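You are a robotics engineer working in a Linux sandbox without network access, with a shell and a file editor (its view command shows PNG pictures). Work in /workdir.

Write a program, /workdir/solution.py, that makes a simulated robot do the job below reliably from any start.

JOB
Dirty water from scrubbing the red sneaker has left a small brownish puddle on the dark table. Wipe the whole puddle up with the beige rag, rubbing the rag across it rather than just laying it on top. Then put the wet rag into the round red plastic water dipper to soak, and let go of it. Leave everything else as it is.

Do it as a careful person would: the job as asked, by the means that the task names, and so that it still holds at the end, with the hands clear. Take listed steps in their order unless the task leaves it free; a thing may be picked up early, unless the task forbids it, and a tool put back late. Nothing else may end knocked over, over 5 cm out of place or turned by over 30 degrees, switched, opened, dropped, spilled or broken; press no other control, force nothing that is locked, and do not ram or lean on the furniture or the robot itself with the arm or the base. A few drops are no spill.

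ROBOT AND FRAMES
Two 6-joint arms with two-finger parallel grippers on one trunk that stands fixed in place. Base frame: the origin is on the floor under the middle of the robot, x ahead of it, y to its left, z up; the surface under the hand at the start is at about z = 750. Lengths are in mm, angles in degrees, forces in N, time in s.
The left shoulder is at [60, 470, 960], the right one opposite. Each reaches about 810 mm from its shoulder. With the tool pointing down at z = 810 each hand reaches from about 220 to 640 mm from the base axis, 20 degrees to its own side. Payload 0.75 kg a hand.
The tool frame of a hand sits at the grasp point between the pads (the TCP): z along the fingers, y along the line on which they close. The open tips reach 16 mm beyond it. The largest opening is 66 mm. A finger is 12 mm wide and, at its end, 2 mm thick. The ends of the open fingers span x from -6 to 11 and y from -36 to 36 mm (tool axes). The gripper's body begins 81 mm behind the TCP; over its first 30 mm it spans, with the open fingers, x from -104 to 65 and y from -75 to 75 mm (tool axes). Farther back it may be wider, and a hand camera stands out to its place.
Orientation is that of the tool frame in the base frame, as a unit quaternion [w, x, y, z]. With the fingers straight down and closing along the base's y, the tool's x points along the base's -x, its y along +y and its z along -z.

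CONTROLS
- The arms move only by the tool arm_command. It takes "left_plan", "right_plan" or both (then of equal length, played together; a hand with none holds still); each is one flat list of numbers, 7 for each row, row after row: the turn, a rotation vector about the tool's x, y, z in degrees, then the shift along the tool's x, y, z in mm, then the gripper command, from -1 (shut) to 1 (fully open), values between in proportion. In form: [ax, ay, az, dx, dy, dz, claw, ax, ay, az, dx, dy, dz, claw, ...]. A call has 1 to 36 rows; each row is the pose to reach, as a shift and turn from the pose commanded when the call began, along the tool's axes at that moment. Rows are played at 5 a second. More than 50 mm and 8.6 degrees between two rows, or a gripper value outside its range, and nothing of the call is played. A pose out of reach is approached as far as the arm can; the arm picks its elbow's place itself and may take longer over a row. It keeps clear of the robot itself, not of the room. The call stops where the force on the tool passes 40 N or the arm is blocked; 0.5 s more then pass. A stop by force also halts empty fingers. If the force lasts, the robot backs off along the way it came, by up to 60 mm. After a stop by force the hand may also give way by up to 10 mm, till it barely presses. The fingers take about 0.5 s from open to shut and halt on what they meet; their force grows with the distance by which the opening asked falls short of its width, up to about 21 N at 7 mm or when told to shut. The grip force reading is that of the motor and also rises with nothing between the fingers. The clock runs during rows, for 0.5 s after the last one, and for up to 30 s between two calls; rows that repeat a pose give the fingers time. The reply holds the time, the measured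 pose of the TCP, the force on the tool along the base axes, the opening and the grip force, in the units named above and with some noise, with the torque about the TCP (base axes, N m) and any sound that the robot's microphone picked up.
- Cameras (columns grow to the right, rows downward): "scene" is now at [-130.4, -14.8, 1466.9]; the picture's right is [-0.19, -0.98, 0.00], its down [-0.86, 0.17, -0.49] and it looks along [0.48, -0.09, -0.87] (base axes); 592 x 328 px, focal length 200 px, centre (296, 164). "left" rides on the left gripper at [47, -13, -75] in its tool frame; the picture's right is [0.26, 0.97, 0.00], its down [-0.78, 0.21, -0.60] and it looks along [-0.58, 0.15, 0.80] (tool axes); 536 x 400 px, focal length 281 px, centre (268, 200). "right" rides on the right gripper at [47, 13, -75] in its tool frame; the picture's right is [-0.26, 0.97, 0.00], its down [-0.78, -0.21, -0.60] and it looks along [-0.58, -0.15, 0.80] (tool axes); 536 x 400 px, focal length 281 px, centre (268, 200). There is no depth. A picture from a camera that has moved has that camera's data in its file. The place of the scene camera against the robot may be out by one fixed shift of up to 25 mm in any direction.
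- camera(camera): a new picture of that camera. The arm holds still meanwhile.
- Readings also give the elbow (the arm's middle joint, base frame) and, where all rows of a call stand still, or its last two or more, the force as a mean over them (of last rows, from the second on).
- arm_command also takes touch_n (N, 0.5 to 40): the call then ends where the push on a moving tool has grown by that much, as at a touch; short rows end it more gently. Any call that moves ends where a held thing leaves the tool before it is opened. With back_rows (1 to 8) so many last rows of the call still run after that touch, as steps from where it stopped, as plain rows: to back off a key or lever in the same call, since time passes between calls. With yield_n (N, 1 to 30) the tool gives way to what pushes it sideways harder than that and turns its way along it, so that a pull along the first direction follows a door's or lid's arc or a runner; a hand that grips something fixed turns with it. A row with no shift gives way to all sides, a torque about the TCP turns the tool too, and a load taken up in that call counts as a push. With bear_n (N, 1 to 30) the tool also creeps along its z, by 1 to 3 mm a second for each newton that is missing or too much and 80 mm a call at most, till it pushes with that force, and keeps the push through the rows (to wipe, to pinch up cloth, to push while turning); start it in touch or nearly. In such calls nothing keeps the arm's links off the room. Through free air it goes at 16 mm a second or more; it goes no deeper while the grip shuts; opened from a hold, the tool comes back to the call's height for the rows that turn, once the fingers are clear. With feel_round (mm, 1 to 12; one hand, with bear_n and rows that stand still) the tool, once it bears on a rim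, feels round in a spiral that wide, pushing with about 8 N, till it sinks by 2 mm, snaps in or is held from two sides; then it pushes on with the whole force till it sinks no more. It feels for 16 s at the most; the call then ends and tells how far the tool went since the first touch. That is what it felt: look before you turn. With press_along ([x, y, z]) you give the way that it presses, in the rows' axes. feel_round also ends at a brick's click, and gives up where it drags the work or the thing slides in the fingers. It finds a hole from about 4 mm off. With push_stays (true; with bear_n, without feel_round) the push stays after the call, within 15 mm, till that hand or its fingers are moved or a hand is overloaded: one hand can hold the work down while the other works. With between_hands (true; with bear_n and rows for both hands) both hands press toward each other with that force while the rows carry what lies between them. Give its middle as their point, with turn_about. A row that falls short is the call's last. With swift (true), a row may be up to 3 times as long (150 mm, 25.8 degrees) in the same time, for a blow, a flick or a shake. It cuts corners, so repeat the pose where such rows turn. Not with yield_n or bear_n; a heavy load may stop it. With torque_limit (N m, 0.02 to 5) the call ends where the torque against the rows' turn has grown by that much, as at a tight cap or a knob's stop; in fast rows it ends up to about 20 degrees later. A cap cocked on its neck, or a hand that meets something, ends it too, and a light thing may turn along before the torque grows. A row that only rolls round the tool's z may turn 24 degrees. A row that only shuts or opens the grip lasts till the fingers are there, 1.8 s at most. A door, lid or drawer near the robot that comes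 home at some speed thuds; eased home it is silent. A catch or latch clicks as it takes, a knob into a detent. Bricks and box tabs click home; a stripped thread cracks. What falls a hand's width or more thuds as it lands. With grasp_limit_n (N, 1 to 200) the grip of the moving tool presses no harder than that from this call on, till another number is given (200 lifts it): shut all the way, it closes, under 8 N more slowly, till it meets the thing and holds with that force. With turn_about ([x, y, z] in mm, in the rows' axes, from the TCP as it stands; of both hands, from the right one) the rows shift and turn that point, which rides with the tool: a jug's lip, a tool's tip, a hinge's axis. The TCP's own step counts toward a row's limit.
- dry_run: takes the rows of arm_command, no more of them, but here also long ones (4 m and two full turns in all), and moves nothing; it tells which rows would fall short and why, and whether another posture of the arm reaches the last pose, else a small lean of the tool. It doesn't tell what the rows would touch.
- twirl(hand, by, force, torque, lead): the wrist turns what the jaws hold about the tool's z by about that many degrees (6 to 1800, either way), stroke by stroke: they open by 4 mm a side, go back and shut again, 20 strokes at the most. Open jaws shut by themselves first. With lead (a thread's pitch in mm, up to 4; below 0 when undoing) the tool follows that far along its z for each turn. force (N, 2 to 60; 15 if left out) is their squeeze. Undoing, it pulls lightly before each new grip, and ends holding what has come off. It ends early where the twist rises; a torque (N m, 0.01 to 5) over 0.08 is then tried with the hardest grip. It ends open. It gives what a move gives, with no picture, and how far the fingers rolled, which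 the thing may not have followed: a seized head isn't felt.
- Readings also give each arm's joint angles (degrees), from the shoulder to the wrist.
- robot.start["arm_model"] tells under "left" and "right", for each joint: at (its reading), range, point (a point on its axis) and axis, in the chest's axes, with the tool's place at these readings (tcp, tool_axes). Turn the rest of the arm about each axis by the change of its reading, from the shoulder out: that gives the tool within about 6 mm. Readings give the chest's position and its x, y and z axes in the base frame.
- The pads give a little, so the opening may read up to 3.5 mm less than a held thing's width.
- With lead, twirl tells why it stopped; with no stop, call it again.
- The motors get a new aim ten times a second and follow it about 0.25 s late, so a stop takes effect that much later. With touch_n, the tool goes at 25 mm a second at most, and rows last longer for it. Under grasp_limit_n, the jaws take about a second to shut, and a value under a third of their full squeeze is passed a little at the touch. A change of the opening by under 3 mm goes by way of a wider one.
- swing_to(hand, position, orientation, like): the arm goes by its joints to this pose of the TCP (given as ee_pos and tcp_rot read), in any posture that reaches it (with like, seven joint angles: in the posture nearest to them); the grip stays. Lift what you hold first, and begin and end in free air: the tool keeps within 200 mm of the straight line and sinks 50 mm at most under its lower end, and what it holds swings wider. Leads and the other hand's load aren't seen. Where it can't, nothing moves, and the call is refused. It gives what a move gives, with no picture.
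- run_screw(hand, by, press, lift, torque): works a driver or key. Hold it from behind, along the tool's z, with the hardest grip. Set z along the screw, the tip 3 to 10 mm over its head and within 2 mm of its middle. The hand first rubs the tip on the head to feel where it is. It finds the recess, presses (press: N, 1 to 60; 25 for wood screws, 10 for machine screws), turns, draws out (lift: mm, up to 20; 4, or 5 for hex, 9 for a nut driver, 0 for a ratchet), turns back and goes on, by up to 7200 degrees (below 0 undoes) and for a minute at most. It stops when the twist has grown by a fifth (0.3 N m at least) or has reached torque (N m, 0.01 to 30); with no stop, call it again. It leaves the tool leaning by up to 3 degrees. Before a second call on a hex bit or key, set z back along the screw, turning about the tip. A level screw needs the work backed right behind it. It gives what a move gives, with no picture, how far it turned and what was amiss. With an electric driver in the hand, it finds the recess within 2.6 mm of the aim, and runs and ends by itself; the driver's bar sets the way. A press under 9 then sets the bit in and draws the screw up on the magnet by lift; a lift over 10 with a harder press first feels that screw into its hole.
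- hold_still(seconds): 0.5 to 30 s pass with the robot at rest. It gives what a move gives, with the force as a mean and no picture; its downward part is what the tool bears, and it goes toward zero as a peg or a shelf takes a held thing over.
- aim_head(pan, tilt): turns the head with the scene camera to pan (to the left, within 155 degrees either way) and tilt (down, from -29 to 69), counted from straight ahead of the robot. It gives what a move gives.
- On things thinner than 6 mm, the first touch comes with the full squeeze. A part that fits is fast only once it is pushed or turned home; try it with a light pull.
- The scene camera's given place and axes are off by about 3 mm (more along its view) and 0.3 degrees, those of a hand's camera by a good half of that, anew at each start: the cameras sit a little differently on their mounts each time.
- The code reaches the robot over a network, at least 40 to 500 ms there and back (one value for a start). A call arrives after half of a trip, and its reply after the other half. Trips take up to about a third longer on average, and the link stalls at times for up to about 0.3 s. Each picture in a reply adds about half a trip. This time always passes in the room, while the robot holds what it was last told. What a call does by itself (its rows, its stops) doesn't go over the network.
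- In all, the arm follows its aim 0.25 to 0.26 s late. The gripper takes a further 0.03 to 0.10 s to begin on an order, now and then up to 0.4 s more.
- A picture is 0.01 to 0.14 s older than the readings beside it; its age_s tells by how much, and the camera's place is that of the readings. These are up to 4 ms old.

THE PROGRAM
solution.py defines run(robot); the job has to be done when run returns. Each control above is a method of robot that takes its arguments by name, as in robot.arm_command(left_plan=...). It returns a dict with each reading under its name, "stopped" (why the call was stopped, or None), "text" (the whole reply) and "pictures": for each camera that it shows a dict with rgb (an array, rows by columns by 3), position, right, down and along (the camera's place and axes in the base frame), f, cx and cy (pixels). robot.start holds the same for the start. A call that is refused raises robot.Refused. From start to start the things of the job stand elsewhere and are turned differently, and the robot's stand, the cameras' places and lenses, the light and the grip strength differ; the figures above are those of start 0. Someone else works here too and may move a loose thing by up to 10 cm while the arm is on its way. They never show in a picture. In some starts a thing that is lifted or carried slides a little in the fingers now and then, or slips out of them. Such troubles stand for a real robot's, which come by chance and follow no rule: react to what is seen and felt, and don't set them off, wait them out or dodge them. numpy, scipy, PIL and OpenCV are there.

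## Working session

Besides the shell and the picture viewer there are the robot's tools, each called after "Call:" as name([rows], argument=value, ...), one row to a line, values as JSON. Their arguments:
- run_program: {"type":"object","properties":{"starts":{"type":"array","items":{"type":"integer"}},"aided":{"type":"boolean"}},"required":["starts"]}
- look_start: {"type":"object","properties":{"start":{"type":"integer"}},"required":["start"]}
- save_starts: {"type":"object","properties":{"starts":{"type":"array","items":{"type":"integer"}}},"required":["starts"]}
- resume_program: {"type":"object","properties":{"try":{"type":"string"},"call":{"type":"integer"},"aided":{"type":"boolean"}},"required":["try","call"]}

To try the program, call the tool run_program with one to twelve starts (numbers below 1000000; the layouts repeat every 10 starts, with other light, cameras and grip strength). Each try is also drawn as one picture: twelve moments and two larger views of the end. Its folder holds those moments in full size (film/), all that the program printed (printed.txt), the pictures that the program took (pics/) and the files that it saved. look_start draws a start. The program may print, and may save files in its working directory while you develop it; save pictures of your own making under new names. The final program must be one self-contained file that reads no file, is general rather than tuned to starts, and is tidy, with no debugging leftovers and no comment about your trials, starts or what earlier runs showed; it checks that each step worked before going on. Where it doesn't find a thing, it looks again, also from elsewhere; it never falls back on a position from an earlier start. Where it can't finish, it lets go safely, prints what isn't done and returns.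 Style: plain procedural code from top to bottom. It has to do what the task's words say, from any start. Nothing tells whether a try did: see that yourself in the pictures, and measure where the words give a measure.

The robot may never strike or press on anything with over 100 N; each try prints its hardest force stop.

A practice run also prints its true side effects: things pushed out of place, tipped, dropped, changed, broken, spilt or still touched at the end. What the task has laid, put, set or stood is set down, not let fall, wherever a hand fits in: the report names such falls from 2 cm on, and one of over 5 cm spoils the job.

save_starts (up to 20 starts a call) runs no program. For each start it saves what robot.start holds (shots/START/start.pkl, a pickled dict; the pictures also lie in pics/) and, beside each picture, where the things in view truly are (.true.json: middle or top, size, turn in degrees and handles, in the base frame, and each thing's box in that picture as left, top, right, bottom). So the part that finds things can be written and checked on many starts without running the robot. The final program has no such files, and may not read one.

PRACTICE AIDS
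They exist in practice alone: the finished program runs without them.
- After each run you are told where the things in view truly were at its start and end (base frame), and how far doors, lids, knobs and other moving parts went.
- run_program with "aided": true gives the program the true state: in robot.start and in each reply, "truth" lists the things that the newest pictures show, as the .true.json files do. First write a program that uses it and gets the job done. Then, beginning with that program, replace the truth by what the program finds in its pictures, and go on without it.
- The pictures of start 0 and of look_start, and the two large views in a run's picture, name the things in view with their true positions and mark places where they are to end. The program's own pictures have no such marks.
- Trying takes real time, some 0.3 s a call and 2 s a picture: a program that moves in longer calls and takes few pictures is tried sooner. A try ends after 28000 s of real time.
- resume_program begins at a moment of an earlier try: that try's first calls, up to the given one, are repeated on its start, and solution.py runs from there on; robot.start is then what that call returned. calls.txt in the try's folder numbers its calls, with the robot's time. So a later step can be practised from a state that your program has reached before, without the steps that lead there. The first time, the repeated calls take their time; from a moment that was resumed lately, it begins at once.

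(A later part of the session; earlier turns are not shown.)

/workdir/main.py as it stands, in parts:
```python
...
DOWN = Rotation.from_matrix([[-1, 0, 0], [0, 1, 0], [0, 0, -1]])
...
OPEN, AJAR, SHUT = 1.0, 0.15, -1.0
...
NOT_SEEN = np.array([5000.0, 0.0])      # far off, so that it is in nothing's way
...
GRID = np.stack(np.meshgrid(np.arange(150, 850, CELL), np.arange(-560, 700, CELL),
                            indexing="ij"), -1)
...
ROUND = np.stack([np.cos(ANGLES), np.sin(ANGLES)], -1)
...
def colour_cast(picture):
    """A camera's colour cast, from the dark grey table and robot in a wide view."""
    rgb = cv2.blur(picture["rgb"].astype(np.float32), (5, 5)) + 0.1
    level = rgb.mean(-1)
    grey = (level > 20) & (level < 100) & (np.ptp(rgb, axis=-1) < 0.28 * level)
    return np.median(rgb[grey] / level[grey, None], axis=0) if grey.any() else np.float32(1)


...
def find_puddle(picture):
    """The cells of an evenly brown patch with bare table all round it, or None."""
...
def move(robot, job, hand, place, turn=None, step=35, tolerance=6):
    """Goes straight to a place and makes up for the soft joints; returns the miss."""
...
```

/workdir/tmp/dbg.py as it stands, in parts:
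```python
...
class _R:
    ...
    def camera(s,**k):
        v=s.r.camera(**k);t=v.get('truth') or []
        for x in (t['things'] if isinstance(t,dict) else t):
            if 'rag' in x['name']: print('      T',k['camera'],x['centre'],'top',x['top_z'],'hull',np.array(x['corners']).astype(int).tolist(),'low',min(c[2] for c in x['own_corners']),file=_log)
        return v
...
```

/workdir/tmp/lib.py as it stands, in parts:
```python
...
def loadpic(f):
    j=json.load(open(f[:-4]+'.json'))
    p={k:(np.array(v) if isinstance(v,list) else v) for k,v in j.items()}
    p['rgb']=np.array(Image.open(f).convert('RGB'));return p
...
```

```bash
cd /workdir && cat solution.py
```

```text
"""Wipe the puddle up with the rag, then put the rag into the red dipper to soak.

The left hand wipes and carries. If the rag lies beyond its reach, the right hand first
slides it closer. Lengths are in mm and angles in degrees, in the robot's base frame.
"""
import cv2
import numpy as np
from scipy import ndimage
from scipy.spatial.transform import Rotation

# The robot.
SHOULDER = {"left": np.array([60.0, 470.0, 960.0]), "right": np.array([60.0, -470.0, 960.0])}
PARKED = {"left": [280.0, 480.0, 1100.0], "right": [280.0, -400.0, 1100.0]}
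DOWN = Rotation.from_matrix([[-1, 0, 0], [0, 1, 0], [0, 0, -1]])
HAND_LENGTH = 200.0     # from the wrist to the TCP
WRIST_REACH = 568.0     # from the shoulder to the wrist, with the elbow still bent
PINCH_REACH = 672.0     # level distance from the shoulder at which cloth can be pinched
STAND_EDGE_X = 150.0    # the hand's body stays ahead of the robot's stand
BODY = np.array([[x, side * y, z] for z in (-81, -111) for side in (-1, 1)
                 for x, y in ((65, 0), (65, 35), (40, 75), (0, 75), (-40, 75), (-72, 55),
                              (-104, 35), (-104, 0))] + [[0, 45, -20], [0, -45, -20]], float)
HEAD = {"pan": 8.0, "tilt": 48.0}
OPEN, AJAR, SHUT = 1.0, 0.15, -1.0
OPEN_WIDTH = 66.0
EMPTY_WIDTH = 1.0       # shut fingers read less than this with nothing between them
FOLD_WIDTH = 22.0       # and less than this with cloth alone
PRESS_N = 4.0

# The table and the dipper.
TABLE_Z = 750.0
LEFT_AREA_MIDDLE, LEFT_AREA_SPAN = (520, 250), 350      # the part that the left hand serves
RIM_Z, RIM_RADIUS, FOOT_RADIUS, HANDLE_END = 874.0, 82.5, 66.0, 220.0
RIM_WIDTH, HANDLE_WIDTH = 4.0, 30.0
NOT_SEEN = np.array([5000.0, 0.0])      # far off, so that it is in nothing's way
HOVER_Z = 940.0         # an empty hand clears the things on the table
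CARRY_Z = 1100.0        # the hanging rag clears the dipper
RELEASE_Z = 826.0       # the held rag rests on the dipper's bottom

# The table seen from above, as a grid of cells.
CELL = 2.5
GRID = np.stack(np.meshgrid(np.arange(150, 850, CELL), np.arange(-560, 700, CELL),
                            indexing="ij"), -1)
ANGLES = np.radians(np.arange(0, 360, 5))
ROUND = np.stack([np.cos(ANGLES), np.sin(ANGLES)], -1)


# ---------------------------------------------------------------- pictures

def at(xy, z):
    """Points of the plane, lifted to the height z."""
    xy = np.asarray(xy, float)
    return np.concatenate([xy, np.broadcast_to(z, xy.shape[:-1])[..., None]], -1)


def length(vectors):
    return np.linalg.norm(vectors, axis=-1)


def colour_cast(picture):
    """A camera's colour cast, from the dark grey table and robot in a wide view."""
    rgb = cv2.blur(picture["rgb"].astype(np.float32), (5, 5)) + 0.1
    level = rgb.mean(-1)
    grey = (level > 20) & (level < 100) & (np.ptp(rgb, axis=-1) < 0.28 * level)
    return np.median(rgb[grey] / level[grey, None], axis=0) if grey.any() else np.float32(1)


def look(robot, job, camera="scene"):
    """A new picture, freed of the camera's colour cast."""
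    picture = dict(robot.camera(camera=camera)["pictures"][camera])
    picture["rgb"] = picture["rgb"].astype(np.float32) / job["cast"][camera]
    if camera == "scene":
        picture["position"] = np.asarray(picture["position"]) + at(job["camera_shift"], 0.0)
    return picture


def sample(picture, image, points):
    """The image's values where the points appear in the picture; 0 out of view."""
    rays = points - np.asarray(picture["position"])
    depth = np.maximum(rays @ picture["along"], 1e-3)
    column = picture["cx"] - 0.5 + picture["f"] * (rays @ picture["right"]) / depth
    row = picture["cy"] - 0.5 + picture["f"] * (rays @ picture["down"]) / depth
    return ndimage.map_coordinates(image.astype(np.float32), [row, column], order=1)


def top_view(picture, z):
    points = at(GRID, z)
    return np.stack([sample(picture, picture["rgb"][..., k], points) for k in range(3)], -1)


def hsv(rgb):
    return cv2.split(cv2.cvtColor(cv2.GaussianBlur(rgb, (0, 0), 1.0), cv2.COLOR_RGB2HSV))


def cloth_colour(rgb, least_hue=12):
    """Beige, down to the reddish brown of cloth that has taken up dirty water."""
    hue, saturation, value = hsv(rgb)
    return ((hue > least_hue) & (hue < 58) & (saturation > 0.14) & (saturation < 0.55)
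            & (saturation * value > 12))


def depth_inside(mask):
    """For each cell, its distance to the nearest cell outside the mask."""
    return ndimage.distance_transform_edt(mask) * CELL


def blobs(mask):
    labels, count = ndimage.label(mask)
    return (labels == k for k in range(1, count + 1))


def area(mask):
    return mask.sum() * CELL ** 2


def find_puddle(picture):
    """The cells of an evenly brown patch with bare table all round it, or None."""
    hue, saturation, value = hsv(top_view(picture, TABLE_Z))
    coloured = (saturation > 0.18) & (saturation * value > 15)
    brown = coloured & (hue > 10) & (hue < 36) & (saturation < 0.55)
    best, least = None, 2.0
    for patch in blobs(ndimage.binary_opening(brown, iterations=2)):
        if not 800 < area(patch) < 12000:
            continue
        away = depth_inside(~patch)
        if value[away < 20].min() == 0:     # cut off by the picture's edge
            continue
        core = depth_inside(patch) > 5
        misfit = (abs(np.median(hue[core]) - 24) / 5
                  + value[core].std() / value[core].mean() / 0.06
                  + coloured[(away > 10) & (away < 35)].mean() / 0.15)
        if misfit < least:
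            best, least = ndimage.binary_fill_holes(patch), misfit
    return best


def find_rag(picture, job, within):
    """The rag-sized beige patch closest to the rag's last place, or None.

    Gives a spot to pinch (its middle, unless the dipper is in the way) and its cells."""
    cloth = cloth_colour(top_view(picture, TABLE_Z + 15))
    cloth = ndimage.binary_fill_holes(ndimage.binary_closing(cloth, iterations=1))
    depth = depth_inside(cloth)
    best = None
    for core in blobs(depth > 27):
        patch = depth_inside(~core) <= 27
        spots = GRID[core]
        weights = np.maximum(depth[core] - 0.55 * depth[core].max(), 0)
        middle = np.average(spots, axis=0, weights=weights)
        if 6500 < area(patch) < 48000 and length(middle - job["rag"]) < within:
            within = length(middle - job["rag"])
            cost = length(spots - middle) + 5 * np.maximum(80 - dipper_gap(job, spots), 0)
            best = spots[cost.argmin()], cloth & (depth_inside(~patch) < 25)
    return best


def redness(picture):
    red, green, blue = cv2.split(picture["rgb"])
    return np.clip(((red - np.maximum(green, blue)) / (red + 25) - 0.25) / 0.35, 0, 1)


def outline_fit(picture, red, centres, slack):
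    """How well a dipper at each centre fits: red inside its outline and none outside."""
    centres = centres[:, None, :]
    to_camera = np.asarray(picture["position"]) - at(centres + RIM_RADIUS * ROUND, RIM_Z)
    normals = at(ROUND, (FOOT_RADIUS - RIM_RADIUS) / (RIM_Z - TABLE_Z))
    wall_seen = (to_camera * normals).sum(-1) > 0
    radius = np.where(wall_seen, FOOT_RADIUS, RIM_RADIUS)[..., None]
    z = np.where(wall_seen, TABLE_Z + 2, RIM_Z - 2)
    inside = sample(picture, red, at(centres + (radius - slack) * ROUND, z))
    outside = sample(picture, red, at(centres + (radius + slack) * ROUND, z))
    return (inside * (1 - outside)).mean(-1)


def find_dipper(picture, near, within, least_fit=0.28):
    """The middle of the dipper's bowl, or None."""
    red = redness(picture)
    centre = np.asarray(near, float)
    for span, step, slacks in ((within, 10, (12,)), (12, 1, (3, 6, 9))):
        steps = np.arange(-span, span + 1, step)
        centres = centre + np.stack(np.meshgrid(steps, steps), -1).reshape(-1, 2)
        fit = np.mean([outline_fit(picture, red, centres, slack) for slack in slacks], axis=0)
        centre = centres[fit.argmax()]
    return centre if fit.max() > least_fit else None


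def find_handle(picture, centre, last_seen=None):
    """The direction in which the dipper's handle points; as last seen while it is hidden."""
    rays = centre + np.arange(100, HANDLE_END - 8, 6)[:, None, None] * ROUND
    aside = 34 * ROUND[:, ::-1] * [-1, 1]
    red = redness(picture)
    on, left, right = (sample(picture, red, at(rays + shift, RIM_Z - 6))
                       for shift in (0, aside, -aside))
    fit = ndimage.uniform_filter1d((on - 0.48 * (left + right)).mean(0), 3, mode="wrap")
    return ROUND[fit.argmax()] if fit.max() > 0.34 or last_seen is None else last_seen


def find_overhang(wide, close, job):
    """Where cloth hangs over handle or rim, the way across that edge and its width, or None."""
    centre, handle = job["dipper"], job["handle"]
    cloth = cloth_colour(wide["rgb"])
    across = handle[::-1] * [-1, 1]
    spots = centre + np.arange(RIM_RADIUS + 25, HANDLE_END, 7)[:, None] * handle
    strip = at(spots + np.array([-12, 0, 12])[:, None, None] * across, RIM_Z - 6)
    covered = sample(wide, cloth, strip).min(0) > 0.5
    if covered.sum() >= 7:
        return spots[covered].mean(0), across, HANDLE_WIDTH

    lip = at(centre + (RIM_RADIUS - 3) * ROUND, RIM_Z - 2)
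    beyond = at(centre + (RIM_RADIUS + 10) * ROUND, RIM_Z + 2)
    covered = sample(wide, cloth, np.array([lip, beyond])).min(0) > 0.5
    covered &= sample(close, redness(close), lip) < 0.5
    if covered.sum() >= 4:
        out = ROUND[ndimage.gaussian_filter1d(covered * 1.0, 5, mode="wrap").argmax()]
        return centre + (RIM_RADIUS - 5) * out, out, RIM_WIDTH
    return None


def pale_marks(picture, contrast=1.0):
    """Cells that stand out from the table round them, as a film of dirty water does."""
    view = cv2.GaussianBlur(top_view(picture, TABLE_Z), (0, 0), 0.8)
    ground = cv2.medianBlur(np.clip(view, 0, 255).astype(np.uint8), 31).astype(np.float32)
    return view[..., 0] - ground[..., 0] > contrast * (4 + 0.1 * ground[..., 0])


def find_remnants(picture, job):
    """The cells at and round the puddle's place that still look wet.

    A speck that outlasts repeated rubbing belongs to the table."""
    wet = pale_marks(picture) | cloth_colour(top_view(picture, TABLE_Z))
    wet &= (depth_inside(~job["puddle"]) < 35) & ~job["table_marks"]
    return wet & (area(wet) > (20 if job["wipes"] < 3 else 150))


def dipper_gap(job, xy):
    """The level distance from points to the dipper, handle included."""
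    offset = xy - job["dipper"]
    along = np.clip(offset @ job["handle"], 0, HANDLE_END - 15)
    return np.minimum(length(offset) - RIM_RADIUS,
                      length(offset - along[..., None] * job["handle"]) - 20)


def free_room(picture, job, rag_cells):
    """For each cell, the distance to the nearest thing but the rag and the puddle."""
    _, saturation, value = hsv(top_view(picture, TABLE_Z + 15))
    things = (saturation * value > 30) | (value > 160)
    things &= depth_inside(~(rag_cells | job["puddle"])) > 20
    things = ndimage.binary_opening(things, iterations=3)
    return np.minimum(depth_inside(~things), dipper_gap(job, GRID))


def least_along(field, start, ends):
    """The least value of a field of cells on the straight way to each end."""
    way = start + np.linspace(0.25, 1, 10).reshape(-1, *[1] * np.ndim(ends)) * (ends - start)
    cells = np.moveaxis((way - GRID[0, 0]) / CELL, -1, 0)
    return ndimage.map_coordinates(field, cells, order=0, mode="nearest").min(0)


# ---------------------------------------------------------------- motion

def pose(job, hand):
    w, x, y, z = job["reading"][hand + "_tcp_rot"]
    return np.array(job["reading"][hand + "_ee_pos"], float), Rotation.from_quat([x, y, z, w])


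def holds(job, hand):
    return job["grip"][hand] == SHUT and job["reading"][hand + "_gripper_width"] > EMPTY_WIDTH


def best_turn(job, hand, points, yaw=0.0, yaw_weight=0.08):
    """The most upright orientation that reaches the points, clear of dipper and stand.

    It leans only about the closing line, so that both fingertips stay at one height."""
    points = np.atleast_2d(points)
    choices = np.array([(y, lean) for y in range(-100, 101, 10) for lean in range(-24, 45, 2)])
    axes = (Rotation.from_euler("ZY", choices * [1, -1], degrees=True) * DOWN).as_matrix()
    wrists = points - HAND_LENGTH * axes[:, None, :, 2]
    stretch = length(wrists - SHOULDER[hand]).max(1) - WRIST_REACH
    body = points[:, None] + (BODY @ axes.transpose(0, 2, 1))[:, None]
    cramp = np.minimum(30 - dipper_gap(job, body[..., :2]), RIM_Z + 20 - body[..., 2])
    cramp[:, dipper_gap(job, points[:, :2]) < 10, -2:] = 0
    cramp = np.maximum(cramp, STAND_EDGE_X - body[..., 0]).max((1, 2))
    cost = (abs(choices[:, 1]) + yaw_weight * abs(choices[:, 0] - yaw)
            + 2 * np.maximum(stretch, 0) + 2 * np.maximum(cramp, 0))
    return Rotation.from_matrix(axes[cost.argmin()])


def line(start, end, step):
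    """Poses from one pose to another, at most `step` mm and 7 degrees apart."""
    shift, turn = end[0] - start[0], (start[1].inv() * end[1]).as_rotvec()
    count = int(np.ceil(max(length(shift) / step, np.degrees(length(turn)) / 7, 1)))
    return [(start[0] + shift * part, start[1] * Rotation.from_rotvec(turn * part))
            for part in np.arange(1, count + 1) / count]


def play(robot, job, hand, poses, press=False):
    """Runs through poses that lead on from the hand's present one; False if cut short."""
    origin, axes = pose(job, hand)
    held = holds(job, hand)
    for first in range(0, len(poses), 36):
        part = poses[first:first + 36]
        rows = [[*(axes.inv() * turn).as_rotvec(degrees=True),
                 *axes.inv().apply(place - origin), job["grip"][hand]] for place, turn in part]
        options = {hand + "_plan": np.ravel(rows).tolist()}
        if press:
            options.update(bear_n=PRESS_N, press_along=axes.inv().apply([0, 0, -1]).tolist())
        job["reading"] = robot.arm_command(**options)
        if job["reading"]["stopped"] or (held and not holds(job, hand)):
            return False
        origin, axes = part[-1]
    return True


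def move(robot, job, hand, place, turn=None, step=35, tolerance=6):
    """Goes straight to a place and makes up for the soft joints; returns the miss."""
    place = np.asarray(place, float)
    turn = pose(job, hand)[1] if turn is None else turn
    held = holds(job, hand)
    for _ in range(3):
        play(robot, job, hand, line(pose(job, hand), (place, turn), step))
        miss = length(pose(job, hand)[0] - place)
        if miss < tolerance or (held and not holds(job, hand)):
            break
    return miss


def overreach(hand, place, turn):
    return max(length(place - turn.apply([0, 0, HAND_LENGTH]) - SHOULDER[hand]) - WRIST_REACH, 0)


def rise(robot, job, hand, z):
    """Goes up to a height, leaning more and drawing in if the arm needs that."""
    place, turn = pose(job, hand)
    if place[2] < z - 20:
        place[2] = z
        if overreach(hand, place, turn):
            turn = best_turn(job, hand, place, yaw_of(turn), 0.5)
< truncated lines 337-414 >
...to_dipper(robot, job):
    """The left hand's picture from just above the dipper."""
    inward = SHOULDER["left"][:2] - job["dipper"]
    place = at(job["dipper"] + 45 * inward / length(inward), HOVER_Z + 10)
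    yaw = np.degrees(np.arctan2(-inward[1], -inward[0]))
    job["grip"]["left"] = OPEN
    travel(robot, job, "left", place, best_turn(job, "left", place, yaw), tolerance=12)
    return look(robot, job, "left")


def survey(robot, job):
    """Finds the dipper and the puddle, and ties the scene camera to the left hand."""
    job["reading"] = robot.aim_head(**HEAD)
    park(robot, job, "left")
    park(robot, job, "right")
    for picture in views(robot, job):
        centre = find_dipper(picture, LEFT_AREA_MIDDLE, LEFT_AREA_SPAN, least_fit=0.42)
        if centre is not None:
            job["dipper"], job["handle"] = centre, find_handle(picture, centre)
            break
    else:
        raise RuntimeError("the dipper was not found")

    for _ in range(3):
        close = find_dipper(look_into_dipper(robot, job), job["dipper"], 50)
        park(robot, job, "left")
        moved = follow_dipper(look(robot, job), job)
        if close is not None and moved is not None and moved <= 6:
            job["camera_shift"], job["dipper"] = close - job["dipper"], close
            break

    for picture in views(robot, job):
        job["puddle"] = find_puddle(picture)
        if job["puddle"] is not None:
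            marks = pale_marks(look(robot, job), 0.7) & (depth_inside(~job["puddle"]) > 16)
            job["table_marks"] = ndimage.binary_dilation(marks, iterations=2)
            job["wet"] = job["puddle"]
            job["rag"] = GRID[job["puddle"]].mean(0)
            return
    raise RuntimeError("the puddle was not found")


def rag_in_dipper(picture, job):
    bowl = length(GRID - job["dipper"]) < FOOT_RADIUS
    red, green, blue = cv2.split(cv2.GaussianBlur(top_view(picture, RIM_Z - 55), (0, 0), 1.0))
    return area(bowl & (green - blue > 3 + 0.03 * red) & (red > 1.08 * green)) > 300


def inspect_dipper(robot, job):
    """A wide and a close picture that show the dipper at one and the same place."""
    follow_dipper(look(robot, job), job)
    for _ in range(3):
        close = look_into_dipper(robot, job)
        park(robot, job, "left")
        wide = look(robot, job)
        if (follow_dipper(wide, job) or 0) <= 15:
            break
    return wide, close


def locate_rag(robot, job):
    """Where the loose rag is: ("table", free room), ("edge", overhang) or ("dipper", None)."""
    if job["wipes"] and dipper_gap(job, job["rag"]) < 130:
        wide, close = inspect_dipper(robot, job)
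        overhang = find_overhang(wide, close, job)
        if overhang:
            return "edge", overhang
        if rag_in_dipper(close, job) or (job["released"] and not find_rag(wide, job, 300)):
            return "dipper", None
    park(robot, job, "left")
    park(robot, job, "right")
    for picture in views(robot, job):
        found = find_rag(picture, job, 450)
        if found:
            follow_dipper(look(robot, job), job)
            job["rag"] = found[0]
            return "table", free_room(picture, job, found[1])
    raise RuntimeError("the rag was not found")


# ---------------------------------------------------------------- steps of the job

def pinch_rag(robot, job, hand):
    """Pinches up the middle of the rag where it lies on the table; False if that fails."""
    job["grip"][hand] = OPEN
    for _ in range(3):
        if length(job["rag"] - SHOULDER[hand][:2]) > PINCH_REACH + 15:
            return False
        if dipper_gap(job, job["rag"]) < 50:
            raise RuntimeError("the rag lies too close under the dipper for the hand")
        turn = best_turn(job, hand, at([job["rag"]] * 2, np.array([20, 90]) + TABLE_Z))
        above = at(job["rag"], HOVER_Z)
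        travel(robot, job, hand, above, best_turn(job, hand, above, yaw_of(turn), 0.5), 20)
        picture = look(robot, job)
        dipper_moved = (follow_dipper(picture, job) or 0) > 15
        found = find_rag(picture, job, 160)
        if found and length(found[0] - job["rag"]) > 20:
            job["rag"] = found[0]
        elif not dipper_moved:
            break
    move(robot, job, hand, at(above[:2], TABLE_Z + 85), turn, step=25)
    move(robot, job, hand, at(above[:2], TABLE_Z + 58), turn, step=12, tolerance=30)
    if not bear_down(robot, job, hand):
        return False
    picture = look(robot, job, hand)
    place, turn = pose(job, hand)
    between = place + turn.apply([[x, y, 8] for x in (-15, 0, 15, 30) for y in (-20, 0, 20)])
    if sample(picture, cloth_colour(picture["rgb"], 5), between).mean() < 0.5:
        return False
    set_grip(robot, job, hand, SHUT, press=True)
    return holds(job, hand)


def lay_down(robot, job, hand):
    """Lowers what the hand holds onto what is below it, lets go and draws back."""
    if holds(job, hand):
        xy = pose(job, hand)[0][:2]
        place = at(xy, RIM_Z + 35 if dipper_gap(job, xy) < 70 else TABLE_Z + 35)
        turn = best_turn(job, hand, place, yaw_of(pose(job, hand)[1]), 0.5)
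        move(robot, job, hand, place, turn, step=15, tolerance=10)
    if job["grip"][hand] != OPEN:
        set_grip(robot, job, hand, OPEN)
    rise(robot, job, hand, HOVER_Z + 50)


def slide_rag_over(robot, job, room):
    """The right hand slides the rag to a dry, free place that the left hand reaches."""
    if not pinch_rag(robot, job, "right"):
        return
    start, turn = pose(job, "right")
    spots = GRID[::4, ::4].reshape(-1, 2)
    shortfalls = [length(spots - SHOULDER["left"][:2]) - (PINCH_REACH - 35),
                  length(spots - SHOULDER["right"][:2]) - (PINCH_REACH - 35),
                  100 - least_along(room, start[:2], spots),
                  135 - least_along(depth_inside(~job["puddle"]), start[:2], spots),
                  (STAND_EDGE_X + 150 - spots[:, 0]) / 2]
    cost = length(spots - start[:2]) + 5 * np.maximum(shortfalls, 0).sum(0)
    place = at(spots[cost.argmin()], TABLE_Z + 50)
    move(robot, job, "right", at(start[:2], place[2] + 10), step=15, tolerance=30)
    move(robot, job, "right", place, best_turn(job, "right", place, yaw_of(turn)), 15, 12)
    job["rag"] = pose(job, "right")[0][:2]


def strokes(cells):
    """The corners of a path that rubs to and fro over the cells, sideways and then ahead."""
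    low, high = GRID[cells].min(0), GRID[cells].max(0)
    middle = (low + high) / 2
    corners = [[middle[0], y] for y in (high[1] + 30, low[1] - 30)]
    for across, along in ((0, 1), (1, 0)):
        count = int(np.ceil((high[across] - low[across] + 20) / 15)) + 1
        lanes = np.linspace(low[across] - 10, high[across] + 10, count)
        ends = [low[along] - 25, high[along] + 25]
        for lane in sorted(lanes, key=lambda v: v * np.sign(middle - corners[-1])[across]):
            for end in sorted(ends, key=lambda v: abs(v - corners[-1][along])):
                corners.append([lane, end] if along else [end, lane])
    return np.array(corners)


def give_way(job, corners):
    """Shifts corners away from dipper and stand, by less than the rag reaches past the fingers."""
    shifts = (np.arange(0, 41, 4)[:, None, None] * ROUND).reshape(-1, 2)
    spots = corners[:, None] + shifts
    shortfalls = [90 - dipper_gap(job, spots), STAND_EDGE_X + 72 - spots[..., 0]]
    cost = length(shifts) + 3 * np.maximum(shortfalls, 0).sum(0)
    return corners + shifts[cost.argmin(1)]


def set_down_beside_puddle(robot, job, room):
    """Carries the rag to free table next to the puddle and presses it down there."""
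    middle = GRID[job["puddle"]].mean(0)
    spots = middle + 140 * ROUND
    merit = np.min([least_along(room, middle, spots), spots[:, 0] - STAND_EDGE_X,
                    PINCH_REACH + 60 - length(spots - SHOULDER["left"][:2])], axis=0)
    place = at(spots[merit.argmax()], TABLE_Z + 45)
    turn = best_turn(job, "left", place - [0, 0, 25], yaw_of(pose(job, "left")[1]))
    travel(robot, job, "left", place, turn, tolerance=15)
    return holds(job, "left") and bear_down(robot, job, "left")


def wipe(robot, job, room):
    """Rubs the puddle until the table looks dry; ends with the rag lifted, unless it is lost."""
    middle = GRID[job["puddle"]].mean(0)
    while job["wet"].any():
        if job["wipes"] == 5:
            raise RuntimeError("wet marks stay on the table")
        follow_dipper(look(robot, job), job)
        room = np.minimum(room, dipper_gap(job, GRID))
        place = pose(job, "left")[0]
        if place[2] > TABLE_Z + 50 or least_along(room, place[:2], middle) < 70:
            if not set_down_beside_puddle(robot, job, room):
                return False
        poses = [pose(job, "left")]
        corners = at(give_way(job, strokes(job["wet"])), poses[0][0][2])
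        turn = best_turn(job, "left", corners, yaw_of(poses[0][1]))
        for corner in [at(middle, corners[0, 2]), *corners]:
            poses += line(poses[-1], (corner, turn), 22)
        finished = play(robot, job, "left", poses[1:], press=True)
        if not holds(job, "left"):
            return False
        job["wipes"] += 1
        job["rubbed"] |= finished

        move(robot, job, "left", at(middle + [30, 0], TABLE_Z + 110), step=20, tolerance=40)
        aside = at(middle + [80, 0], CARRY_Z)
        if holds(job, "left"):
            move(robot, job, "left", aside, best_turn(job, "left", aside, yaw_of(turn)), 25, 15)
        if not holds(job, "left"):
            return False
        if job["rubbed"]:
            job["wet"] = find_remnants(look(robot, job), job)
    return True


def pinch_overhang(robot, job, point, across, edge_width):
    """Gathers cloth into a loose fold over the edge that it lies on, and pinches the fold's top."""
    yaw = (np.degrees(np.arctan2(-across[0], across[1])) + 100) % 180 - 100
    turn = best_turn(job, "left", at(point, RIM_Z + 25), yaw, 1.0)
    above = at(point, HOVER_Z)
    job["grip"]["left"] = OPEN
    travel(robot, job, "left", above, best_turn(job, "left", above, yaw, 1.0))
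    move(robot, job, "left", at(point, RIM_Z), turn, step=8, tolerance=4)
    loose = 2 * (edge_width + 13) / OPEN_WIDTH - 1
    for z in RIM_Z + np.array([17] if edge_width < FOLD_WIDTH else [12, 15, 18, 21]):
        set_grip(robot, job, "left", loose)
        move(robot, job, "left", at(point, z), turn, step=4, tolerance=4)
        set_grip(robot, job, "left", SHUT)
        if job["reading"]["left_gripper_width"] < FOLD_WIDTH:
            return holds(job, "left")
    set_grip(robot, job, "left", OPEN)
    return False


def depth_in_dipper(turn):
    """The height to which the TCP may sink in the dipper, the hand's body clear of the rim."""
    return max(RELEASE_Z, RIM_Z + 18 - turn.apply(BODY[:-2])[:, 2].min())


def coil_down(robot, job, yaw):
    """Sinks into the dipper in a small twisting loop, which folds the rag's flaps inward."""
    centre = job["dipper"]
    start = pose(job, "left")
    turn = best_turn(job, "left", at(centre, RELEASE_Z + 30), yaw, 0.5)
    turn = turn * Rotation.from_euler("z", 90, degrees=True)
    end = at(centre, depth_in_dipper(turn))
    poses = line(start, (end, turn), 5)
    parts = np.linspace(0, 1, len(poses))
    angles = 3 * np.pi * parts
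    loop = 26 * np.sin(np.pi * parts)[:, None] * np.stack([np.cos(angles), np.sin(angles)], -1)
    play(robot, job, "left", [(p + at(off, 0.0), q) for (p, q), off in zip(poses, loop)])
    if length(pose(job, "left")[0] - end) > 8:
        move(robot, job, "left", end, turn, step=10, tolerance=8)


def put_in_dipper(robot, job):
    """Lowers the hanging rag into the dipper until it rests there, and lets go."""
    job["released"] = False
    rise(robot, job, "left", CARRY_Z)
    for _ in range(4):
        if not holds(job, "left"):
            return
        follow_dipper(look(robot, job), job)
        centre = job["dipper"]
        outward = centre - SHOULDER["left"][:2]
        yaw = np.degrees(np.arctan2(outward[1], outward[0]))
        for z in (CARRY_Z, RIM_Z + 130, RIM_Z + 50):
            place = at(centre, z)
            miss = move(robot, job, "left", place, best_turn(job, "left", place, yaw), step=20)
            if not holds(job, "left"):
                return
            if miss > 25:
                raise RuntimeError("the hand does not get over the dipper")
            if (follow_dipper(look(robot, job), job) or 0) > 15:
                rise(robot, job, "left", CARRY_Z)
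                break
        else:
            coil_down(robot, job, yaw)
            set_grip(robot, job, "left", AJAR)
            job["released"] = True
            move(robot, job, "left", at(centre, RIM_Z + 45), step=20, tolerance=20)
            place = at(centre, HOVER_Z + 30)
            move(robot, job, "left", place, best_turn(job, "left", place, yaw), tolerance=30)
            return
    raise RuntimeError("the dipper does not stay in one place")


def do_job(robot, job):
    survey(robot, job)
    for _ in range(12):
        where, found = locate_rag(robot, job)
        if job["rubbed"] and job["wet"].any() and not find_remnants(look(robot, job), job).any():
            job["wet"] = np.zeros_like(job["wet"])
        if where == "dipper":
            if job["wet"].any():
                raise RuntimeError("the rag got into the dipper too early")
            return
        if where == "table" and length(job["rag"] - SHOULDER["left"][:2]) > PINCH_REACH:
            slide_rag_over(robot, job, found)
            lay_down(robot, job, "right")
            continue
        if where == "table":
            job["room"] = found
            gripped = pinch_rag(robot, job, "left")
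        else:
            gripped = pinch_overhang(robot, job, *found)
        if gripped:
            if wipe(robot, job, job["room"]):
                put_in_dipper(robot, job)
            job["rag"] = pose(job, "left")[0][:2]
        lay_down(robot, job, "left")
    raise RuntimeError("too many attempts failed")


def run(robot):
    job = {"reading": robot.start, "grip": {"left": OPEN, "right": OPEN},
           "cast": {name: colour_cast(view) for name, view in robot.start["pictures"].items()},
           "camera_shift": np.zeros(2), "dipper": NOT_SEEN, "handle": ROUND[0],
           "wet": None, "wipes": 0, "rubbed": False, "released": False}
    try:
        do_job(robot, job)
        print("Done: the puddle is wiped up and the rag is in the dipper.")
    except (RuntimeError, robot.Refused) as reason:
        if job["wet"] is None or job["wet"].any():
            print("Not done: the puddle is not wholly wiped up.")
        print(f"Not done: the rag is not soaking in the dipper as asked ({reason}).")
    for hand in ("left", "right"):
        try:
            lay_down(robot, job, hand)
            park(robot, job, hand)
        except robot.Refused as reason:
            print(f"The {hand} hand could not draw back: {reason}")
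```

View /workdir/tmp/a.png

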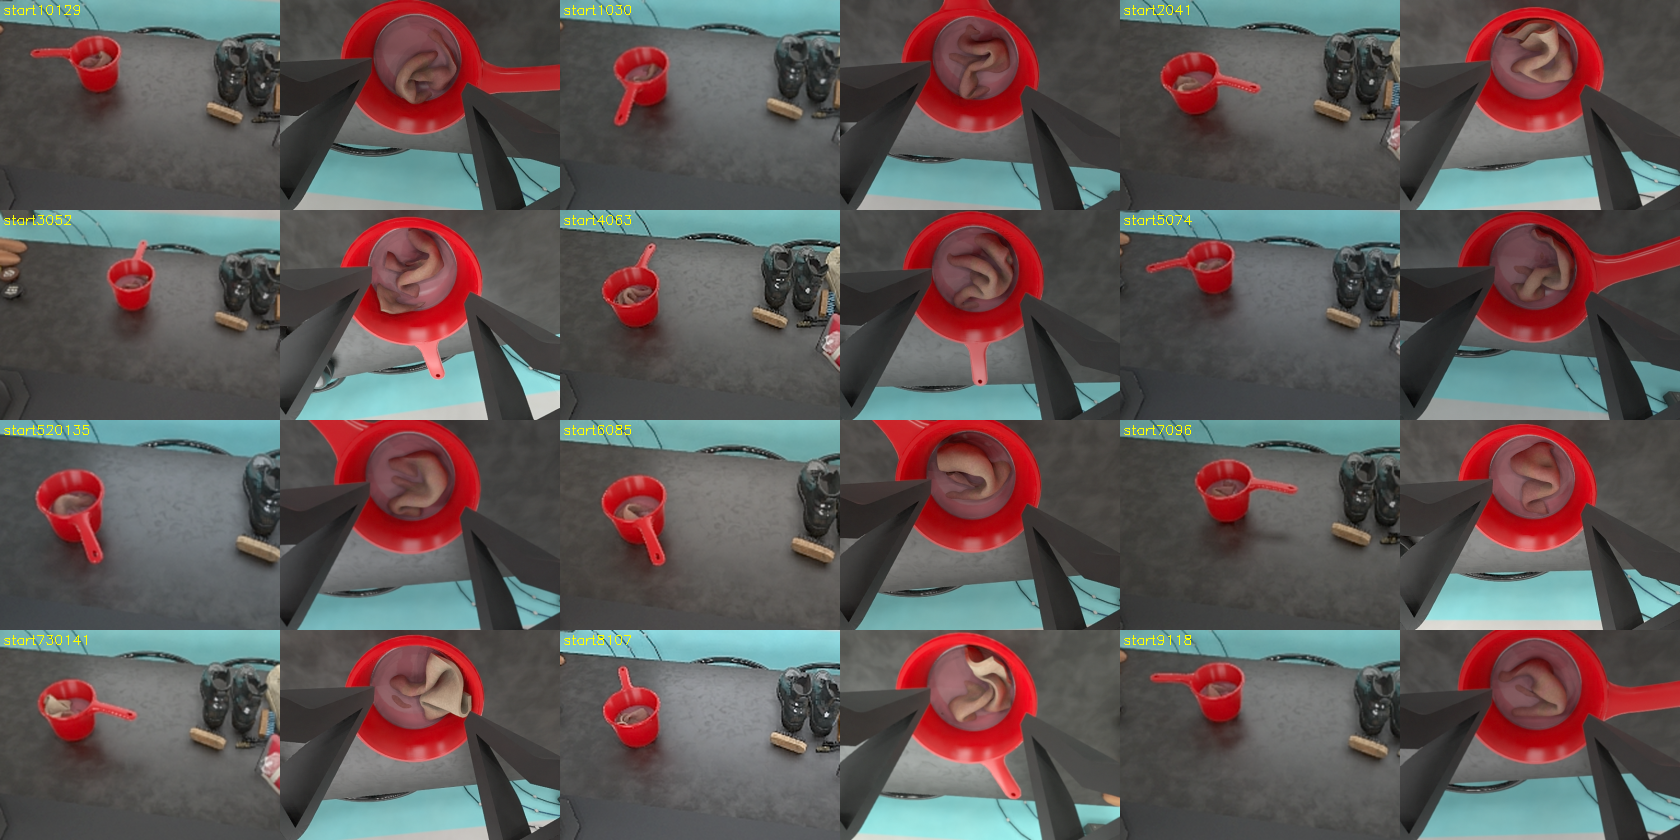

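```bash
ls /workdir/runs/023_start6085 /workdir/runs/023_start6085/film /workdir/runs/023_start6085/pics; cat /workdir/tmp/lib.py; cat /workdir/tmp/dbg.py
```

```text
/workdir/runs/023_start6085:
calls.txt
film
film.png
pics
printed.txt
solution.py

/workdir/runs/023_start6085/film:
00_0s.png
01_13s.png
02_14s.png
03_18s.png
04_36s.png
05_50s.png
06_61s.png
07_75s.png
08_90s.png
09_100s.png
10_117s.png
11_123s.png

/workdir/runs/023_start6085/pics:
000_left.json
000_left.png
000_right.json
000_right.png
000_scene.json
000_scene.png
005_scene.json
005_scene.png
007_left.json
007_left.png
011_scene.json
011_scene.png
012_scene.json
012_scene.png
013_scene.json
013_scene.png
014_scene.json
014_scene.png
015_scene.json
015_scene.png
017_scene.json
017_scene.png
028_right.json
028_right.png
040_scene.json
040_scene.png
041_scene.json
041_scene.png
043_scene.json
043_scene.png
052_left.json
052_left.png
055_scene.json
055_scene.png
064_scene.json
064_scene.png
065_scene.json
065_scene.png
068_scene.json
068_scene.png
072_scene.json
072_scene.png
075_scene.json
075_scene.png
083_scene.json
083_scene.png
085_left.json
085_left.png
088_scene.json
088_scene.png
import numpy as np,pickle,json,cv2
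from PIL import Image
def load(s): return pickle.load(open(f'/workdir/shots/{s}/start.pkl','rb'))
def truth(s,c='scene'): return {t['name']:t for t in json.load(open(f'/workdir/shots/{s}/pics/000_{c}.true.json'))['things']}
def proj(p,P):
    d=np.asarray(P,float)-p['position']
    z=d@p['along']
    return np.stack([p['cx']+p['f']*(d@p['right'])/z,p['cy']+p['f']*(d@p['down'])/z],-1)
def ortho(p,z=750,x0=150,x1=800,y0=-550,y1=650,res=1.5):
    X,Y=np.meshgrid(np.arange(x1,x0,-res),np.arange(y1,y0,-res),indexing='ij')
    uv=proj(p,np.stack([X,Y,X*0+z],-1)).astype(np.float32)-.5
    return cv2.remap(p['rgb'],uv[...,0],uv[...,1],cv2.INTER_CUBIC)
def loadpic(f):
    j=json.load(open(f[:-4]+'.json'))
    p={k:(np.array(v) if isinstance(v,list) else v) for k,v in j.items()}
    p['rgb']=np.array(Image.open(f).convert('RGB'));return p
def crop(p,P=(380,60,800),w=200,h=150,K=3):
    u=proj(p,P).astype(int);im=np.pad(p['rgb'],((200,200),(200,200),(0,0)))
    return cv2.resize(im[200+u[1]-h//2:200+u[1]+h//2,200+u[0]-w//2:200+u[0]+w//2],None,fx=K,fy=K,interpolation=cv2.INTER_CUBIC)
def sheet(ims,n=3,out='/workdir/tmp/a.png',size=None,labels=None):
    size=size or ims[0].shape[1::-1]
    ims=[cv2.resize(i,size,interpolation=cv2.INTER_AREA) for i in ims]
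    if labels:
        for i,l in zip(ims,labels): cv2.putText(i,str(l),(3,14),0,.45,(255,255,0),1)
    while len(ims)%n: ims.append(ims[0]*0)
    Image.fromarray(np.vstack([np.hstack(ims[i:i+n]) for i in range(0,len(ims),n)])).save(out)


# ---- practice logging
import sys as _sys
_run, _play, _look = run, play, look
def play(robot, job, hand, poses, press=False):
    ok=_play(robot, job, hand, poses, press); r=job['reading']; p,R=pose(job,hand)
    f=_sys._getframe(1);n=[]
    while f.f_code.co_name not in('do_job','run'): n.append(f.f_code.co_name);f=f.f_back
    print(f"{r['time']:6.1f} {hand[0]} {'/'.join(n[::-1]):32s} n={len(poses)} aim={poses[-1][0].round().astype(int)} p={p.round().astype(int)} yaw={yaw_of(R):.0f} lean={np.degrees(np.arccos(min(1,-R.as_matrix()[2,2]))):.0f} F={np.round(r[hand+'_ft_force']).astype(int)} w={r[hand+'_gripper_width']}", r['stopped'] or '', [l for l in r['text'].split('\n') if 'sound' in l or 'hear' in l] or '',file=_log)
    return ok
def look(robot, job, camera='scene'):
    return _look(robot,job,camera)
def _wrap(name,fmt):
    f=globals()[name]
    def g(*a,**k):
        v=f(*a,**k);print('      >',name,None if v is None else fmt(v),file=_log);return v
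    globals()[name]=g
_wrap('find_dipper',lambda v:v.round());_wrap('find_handle',lambda v:round(np.degrees(np.arctan2(v[1],v[0]))))
_wrap('find_puddle',lambda v:(GRID[v].mean(0).round(),area(v)));_wrap('find_rag',lambda v:(v[0].round(),area(v[1])))
_wrap('find_remnants',lambda v:(area(v),GRID[v].mean(0).round() if v.any() else ''));_wrap('find_overhang',lambda v:v);_wrap('rag_in_dipper',lambda v:v)
_wrap('locate_rag',lambda v:v[0])
class _R:
    def __init__(s,r): s.r=r
    def __getattr__(s,k): return getattr(s.r,k)
    def camera(s,**k):
        v=s.r.camera(**k);t=v.get('truth') or []
        for x in (t['things'] if isinstance(t,dict) else t):
            if 'rag' in x['name']: print('      T',k['camera'],x['centre'],'top',x['top_z'],'hull',np.array(x['corners']).astype(int).tolist(),'low',min(c[2] for c in x['own_corners']),file=_log)
        return v
def run(robot):
    global _log
    _log=open('log.txt','w',buffering=1)
    global do_job
    d=do_job;J={}
    def dj(robot,job): J['j']=job;d(robot,job)
    do_job=dj
    robot=_R(robot)
    robot.start.setdefault("pictures",{}); _run(robot)
    job=J['j'];print('shift',job['camera_shift'],'wipes',job['wipes'])
    if job.get('puddle') is not None:
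        m=GRID[job['puddle']].mean(0)
        R=Rotation.from_euler('ZY',[-60,15],degrees=True)*DOWN
        travel(robot,job,'left',at(m+[0,0],925.),R,30);look(robot,job,'left');park(robot,job,'left')
```

View /workdir/runs/023_start6085/film.png

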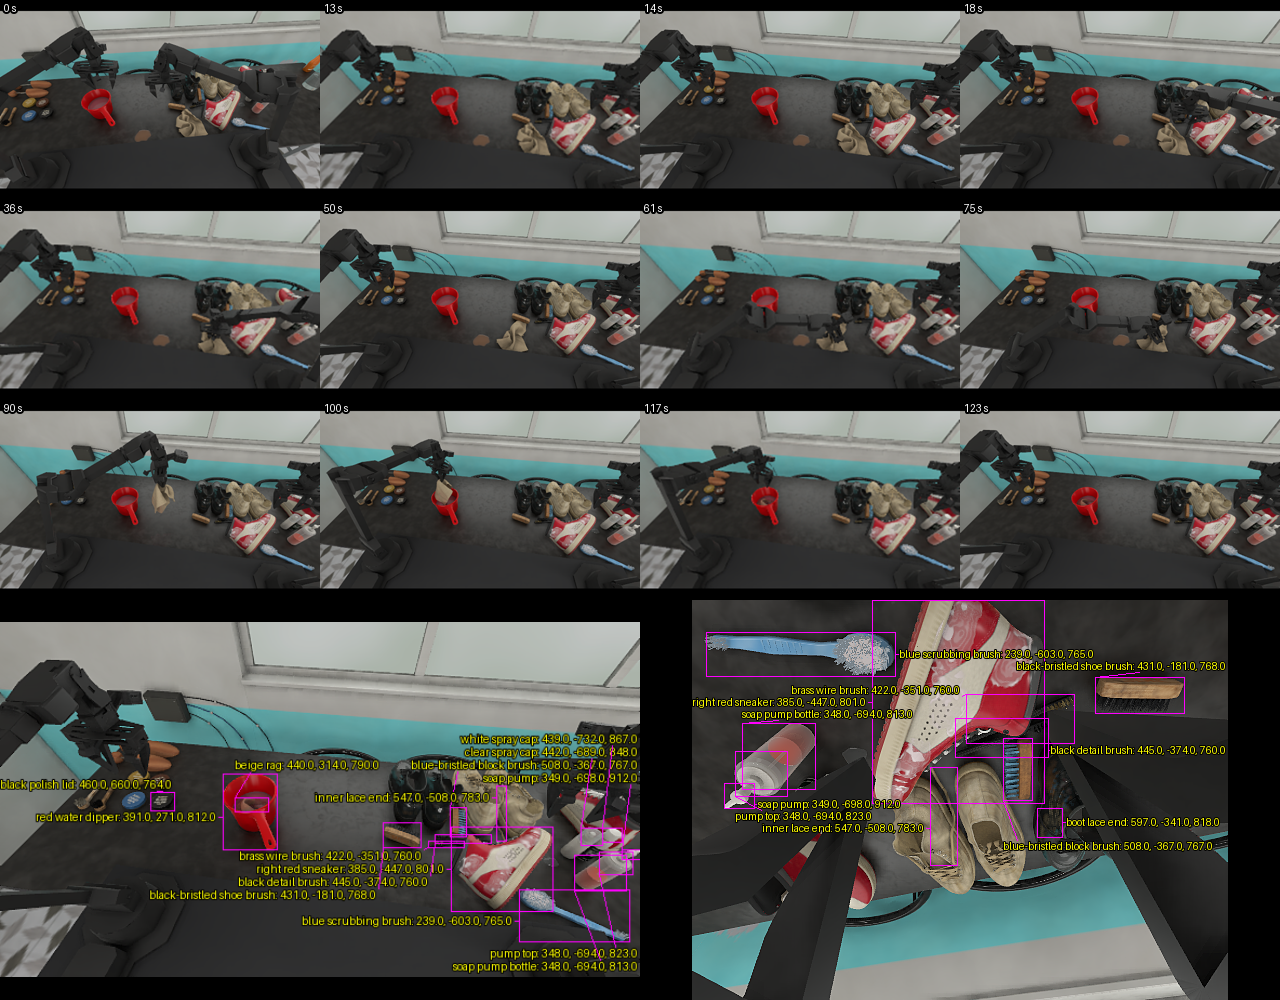

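View /workdir/runs/023_start730141/film.png

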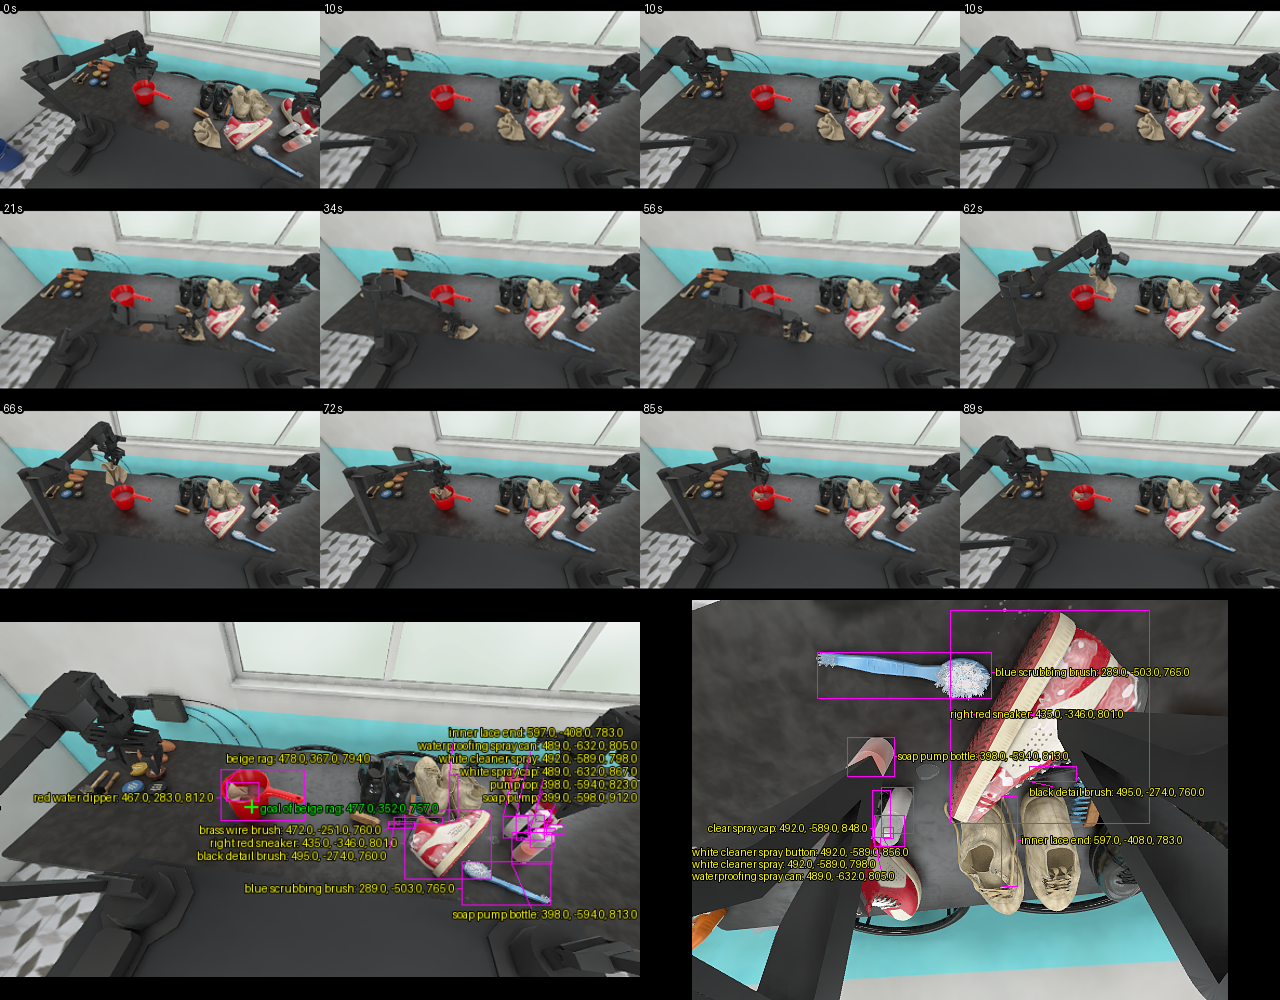

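```bash
cd /workdir; tail -5 runs/023_start6085/calls.txt | cut -c1-200; tail -5 runs/023_start520135/calls.txt | cut -c1-200;  tail -5 runs/023_start730141/calls.txt | cut -c1-200; sed -n 330,420p solution.py
```

```text
70 118.9 s arm_command
71 119.2 s camera
72 120.6 s arm_command
73 122.6 s arm_command
74 122.9 s camera
69 116.6 s arm_command
70 116.9 s camera
71 118.3 s arm_command
72 120.2 s arm_command
73 120.5 s camera
49 86.0 s arm_command
50 86.1 s camera
51 87.1 s arm_command
52 88.8 s arm_command
53 88.9 s camera
def rise(robot, job, hand, z):
    """Goes up to a height, leaning more and drawing in if the arm needs that."""
    place, turn = pose(job, hand)
    if place[2] < z - 20:
        place[2] = z
        if overreach(hand, place, turn):
            turn = best_turn(job, hand, place, yaw_of(turn), 0.5)
            inward = (SHOULDER[hand] - place)[:2]
            place[:2] += overreach(hand, place, turn) * inward / length(inward)
        move(robot, job, hand, place, turn, step=25, tolerance=20)


def travel(robot, job, hand, place, turn, tolerance=6):
    """Goes to a place over the top of the things on the table; returns the miss."""
    height = max(CARRY_Z if holds(job, hand) else HOVER_Z + 40, place[2])
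    if length(pose(job, hand)[0][:2] - place[:2]) > 60:
        rise(robot, job, hand, height)
        above = at(place[:2], height)
        if height > place[2] + 45:
            move(robot, job, hand, above, best_turn(job, hand, above, yaw_of(turn), 0.5),
                 tolerance=30)
    return move(robot, job, hand, place, turn, 25 if holds(job, hand) else 35, tolerance)


def yaw_of(turn):
    x, y, _ = turn.apply([0, 1, 0])
    return np.degrees(np.arctan2(-x, y))


def park(robot, job, hand):
    if length(pose(job, hand)[0] - PARKED[hand]) > 40:
        rise(robot, job, hand, HOVER_Z + 50)
        job["grip"][hand] = OPEN
        move(robot, job, hand, PARKED[hand], DOWN, step=40, tolerance=30)


def set_grip(robot, job, hand, grip, press=False):
    job["grip"][hand] = grip
    for _ in range(3):
        if play(robot, job, hand, [pose(job, hand)] * 4, press):
            break


def bear_down(robot, job, hand):
    """Sinks until the fingers bear on the table; False if something else holds them up."""
    for _ in range(7):
        before = pose(job, hand)
        play(robot, job, hand, [before] * 6, press=True)
        z = pose(job, hand)[0][2]
        if z < TABLE_Z + 22 or (z < TABLE_Z + 38 and before[0][2] - z < 2):
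            return True
    return z < TABLE_Z + 45


# ---------------------------------------------------------------- looking for things

def views(robot, job):
    """Pictures of the table: the usual one, then others from elsewhere for as long as asked."""
    yield look(robot, job)
    for pan, tilt in ((-20, 58), (35, 58)):
        robot.aim_head(pan=pan, tilt=tilt)
        picture = look(robot, job)
        job["reading"] = robot.aim_head(**HEAD)
        yield picture
    for hand, xy in (("right", [220, -220]), ("left", [220, 80]), ("left", [240, 330]),
                     ("left", [450, 330])):
        travel(robot, job, hand, at(xy, 1060.0), DOWN, tolerance=30)
        picture = look(robot, job, hand)
        park(robot, job, hand)
        yield picture


def follow_dipper(picture, job):
    """Updates the dipper's place if it has been moved; returns how far, or None if unseen."""
    centre = find_dipper(picture, job["dipper"], 140)
    if centre is None:
        return None
    moved = length(centre - job["dipper"])
    if moved > 6:
        job["dipper"] = centre
    job["handle"] = find_handle(picture, centre, job["handle"])
    return moved


def look_into_dipper(robot, job):
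    """The left hand's picture from just above the dipper."""
    inward = SHOULDER["left"][:2] - job["dipper"]
    place = at(job["dipper"] + 45 * inward / length(inward), HOVER_Z + 10)
    yaw = np.degrees(np.arctan2(-inward[1], -inward[0]))
    job["grip"]["left"] = OPEN
    travel(robot, job, "left", place, best_turn(job, "left", place, yaw), tolerance=12)
```

```bash
cd /workdir; cat > tmp/insp.py <<'EOF'


def run(robot):
    job = {"reading": robot.start, "grip": {"left": OPEN, "right": OPEN},
           "dipper": NOT_SEEN, "handle": ROUND[0]}
    R = Rotation.from_euler('ZY', [-60, 15], degrees=True) * DOWN
    move(robot, job, 'left', [PX, PY, 1080.], R, tolerance=30)
    move(robot, job, 'left', [PX, PY, 925.], R, tolerance=30)
    robot.camera(camera='left')
    R = Rotation.from_euler('ZY', [-90, 25], degrees=True) * DOWN
    move(robot, job, 'left', [PX, PY, 900.], R, tolerance=30)
    robot.camera(camera='left')
EOF
cd tmp; python - <<'EOF'
import sys; sys.path.insert(0,'/workdir')
from lib import *
import main as m
for d in ('023_start6085','023_start520135'):
    import glob
    f=sorted(glob.glob(f'/workdir/runs/{d}/pics/*_scene.png'))[3]
    p=loadpic(f); p['rgb']=p['rgb'].astype(np.float32)/m.colour_cast(p)
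    c=m.find_puddle(p); print(d,m.GRID[c].mean(0),m.GRID[c].min(0),m.GRID[c].max(0))
EOF
```

```text
023_start6085 [233.93132221  54.12066752] [200.    7.5] [267.5 100. ]
023_start520135 [246.20393901  58.1797967 ] [215.   12.5] [280.  102.5]
```

```bash
cd /workdir; (cat main.py; sed 's/PX/255./g; s/PY/56./g' tmp/insp.py) > solution.py; tail -14 solution.py
```

```text
        except robot.Refused as reason:
            print(f"The {hand} hand could not draw back: {reason}")


def run(robot):
    job = {"reading": robot.start, "grip": {"left": OPEN, "right": OPEN},
           "dipper": NOT_SEEN, "handle": ROUND[0]}
    R = Rotation.from_euler('ZY', [-60, 15], degrees=True) * DOWN
    move(robot, job, 'left', [255., 56., 1080.], R, tolerance=30)
    move(robot, job, 'left', [255., 56., 925.], R, tolerance=30)
    robot.camera(camera='left')
    R = Rotation.from_euler('ZY', [-90, 25], degrees=True) * DOWN
    move(robot, job, 'left', [255., 56., 900.], R, tolerance=30)
    robot.camera(camera='left')
```

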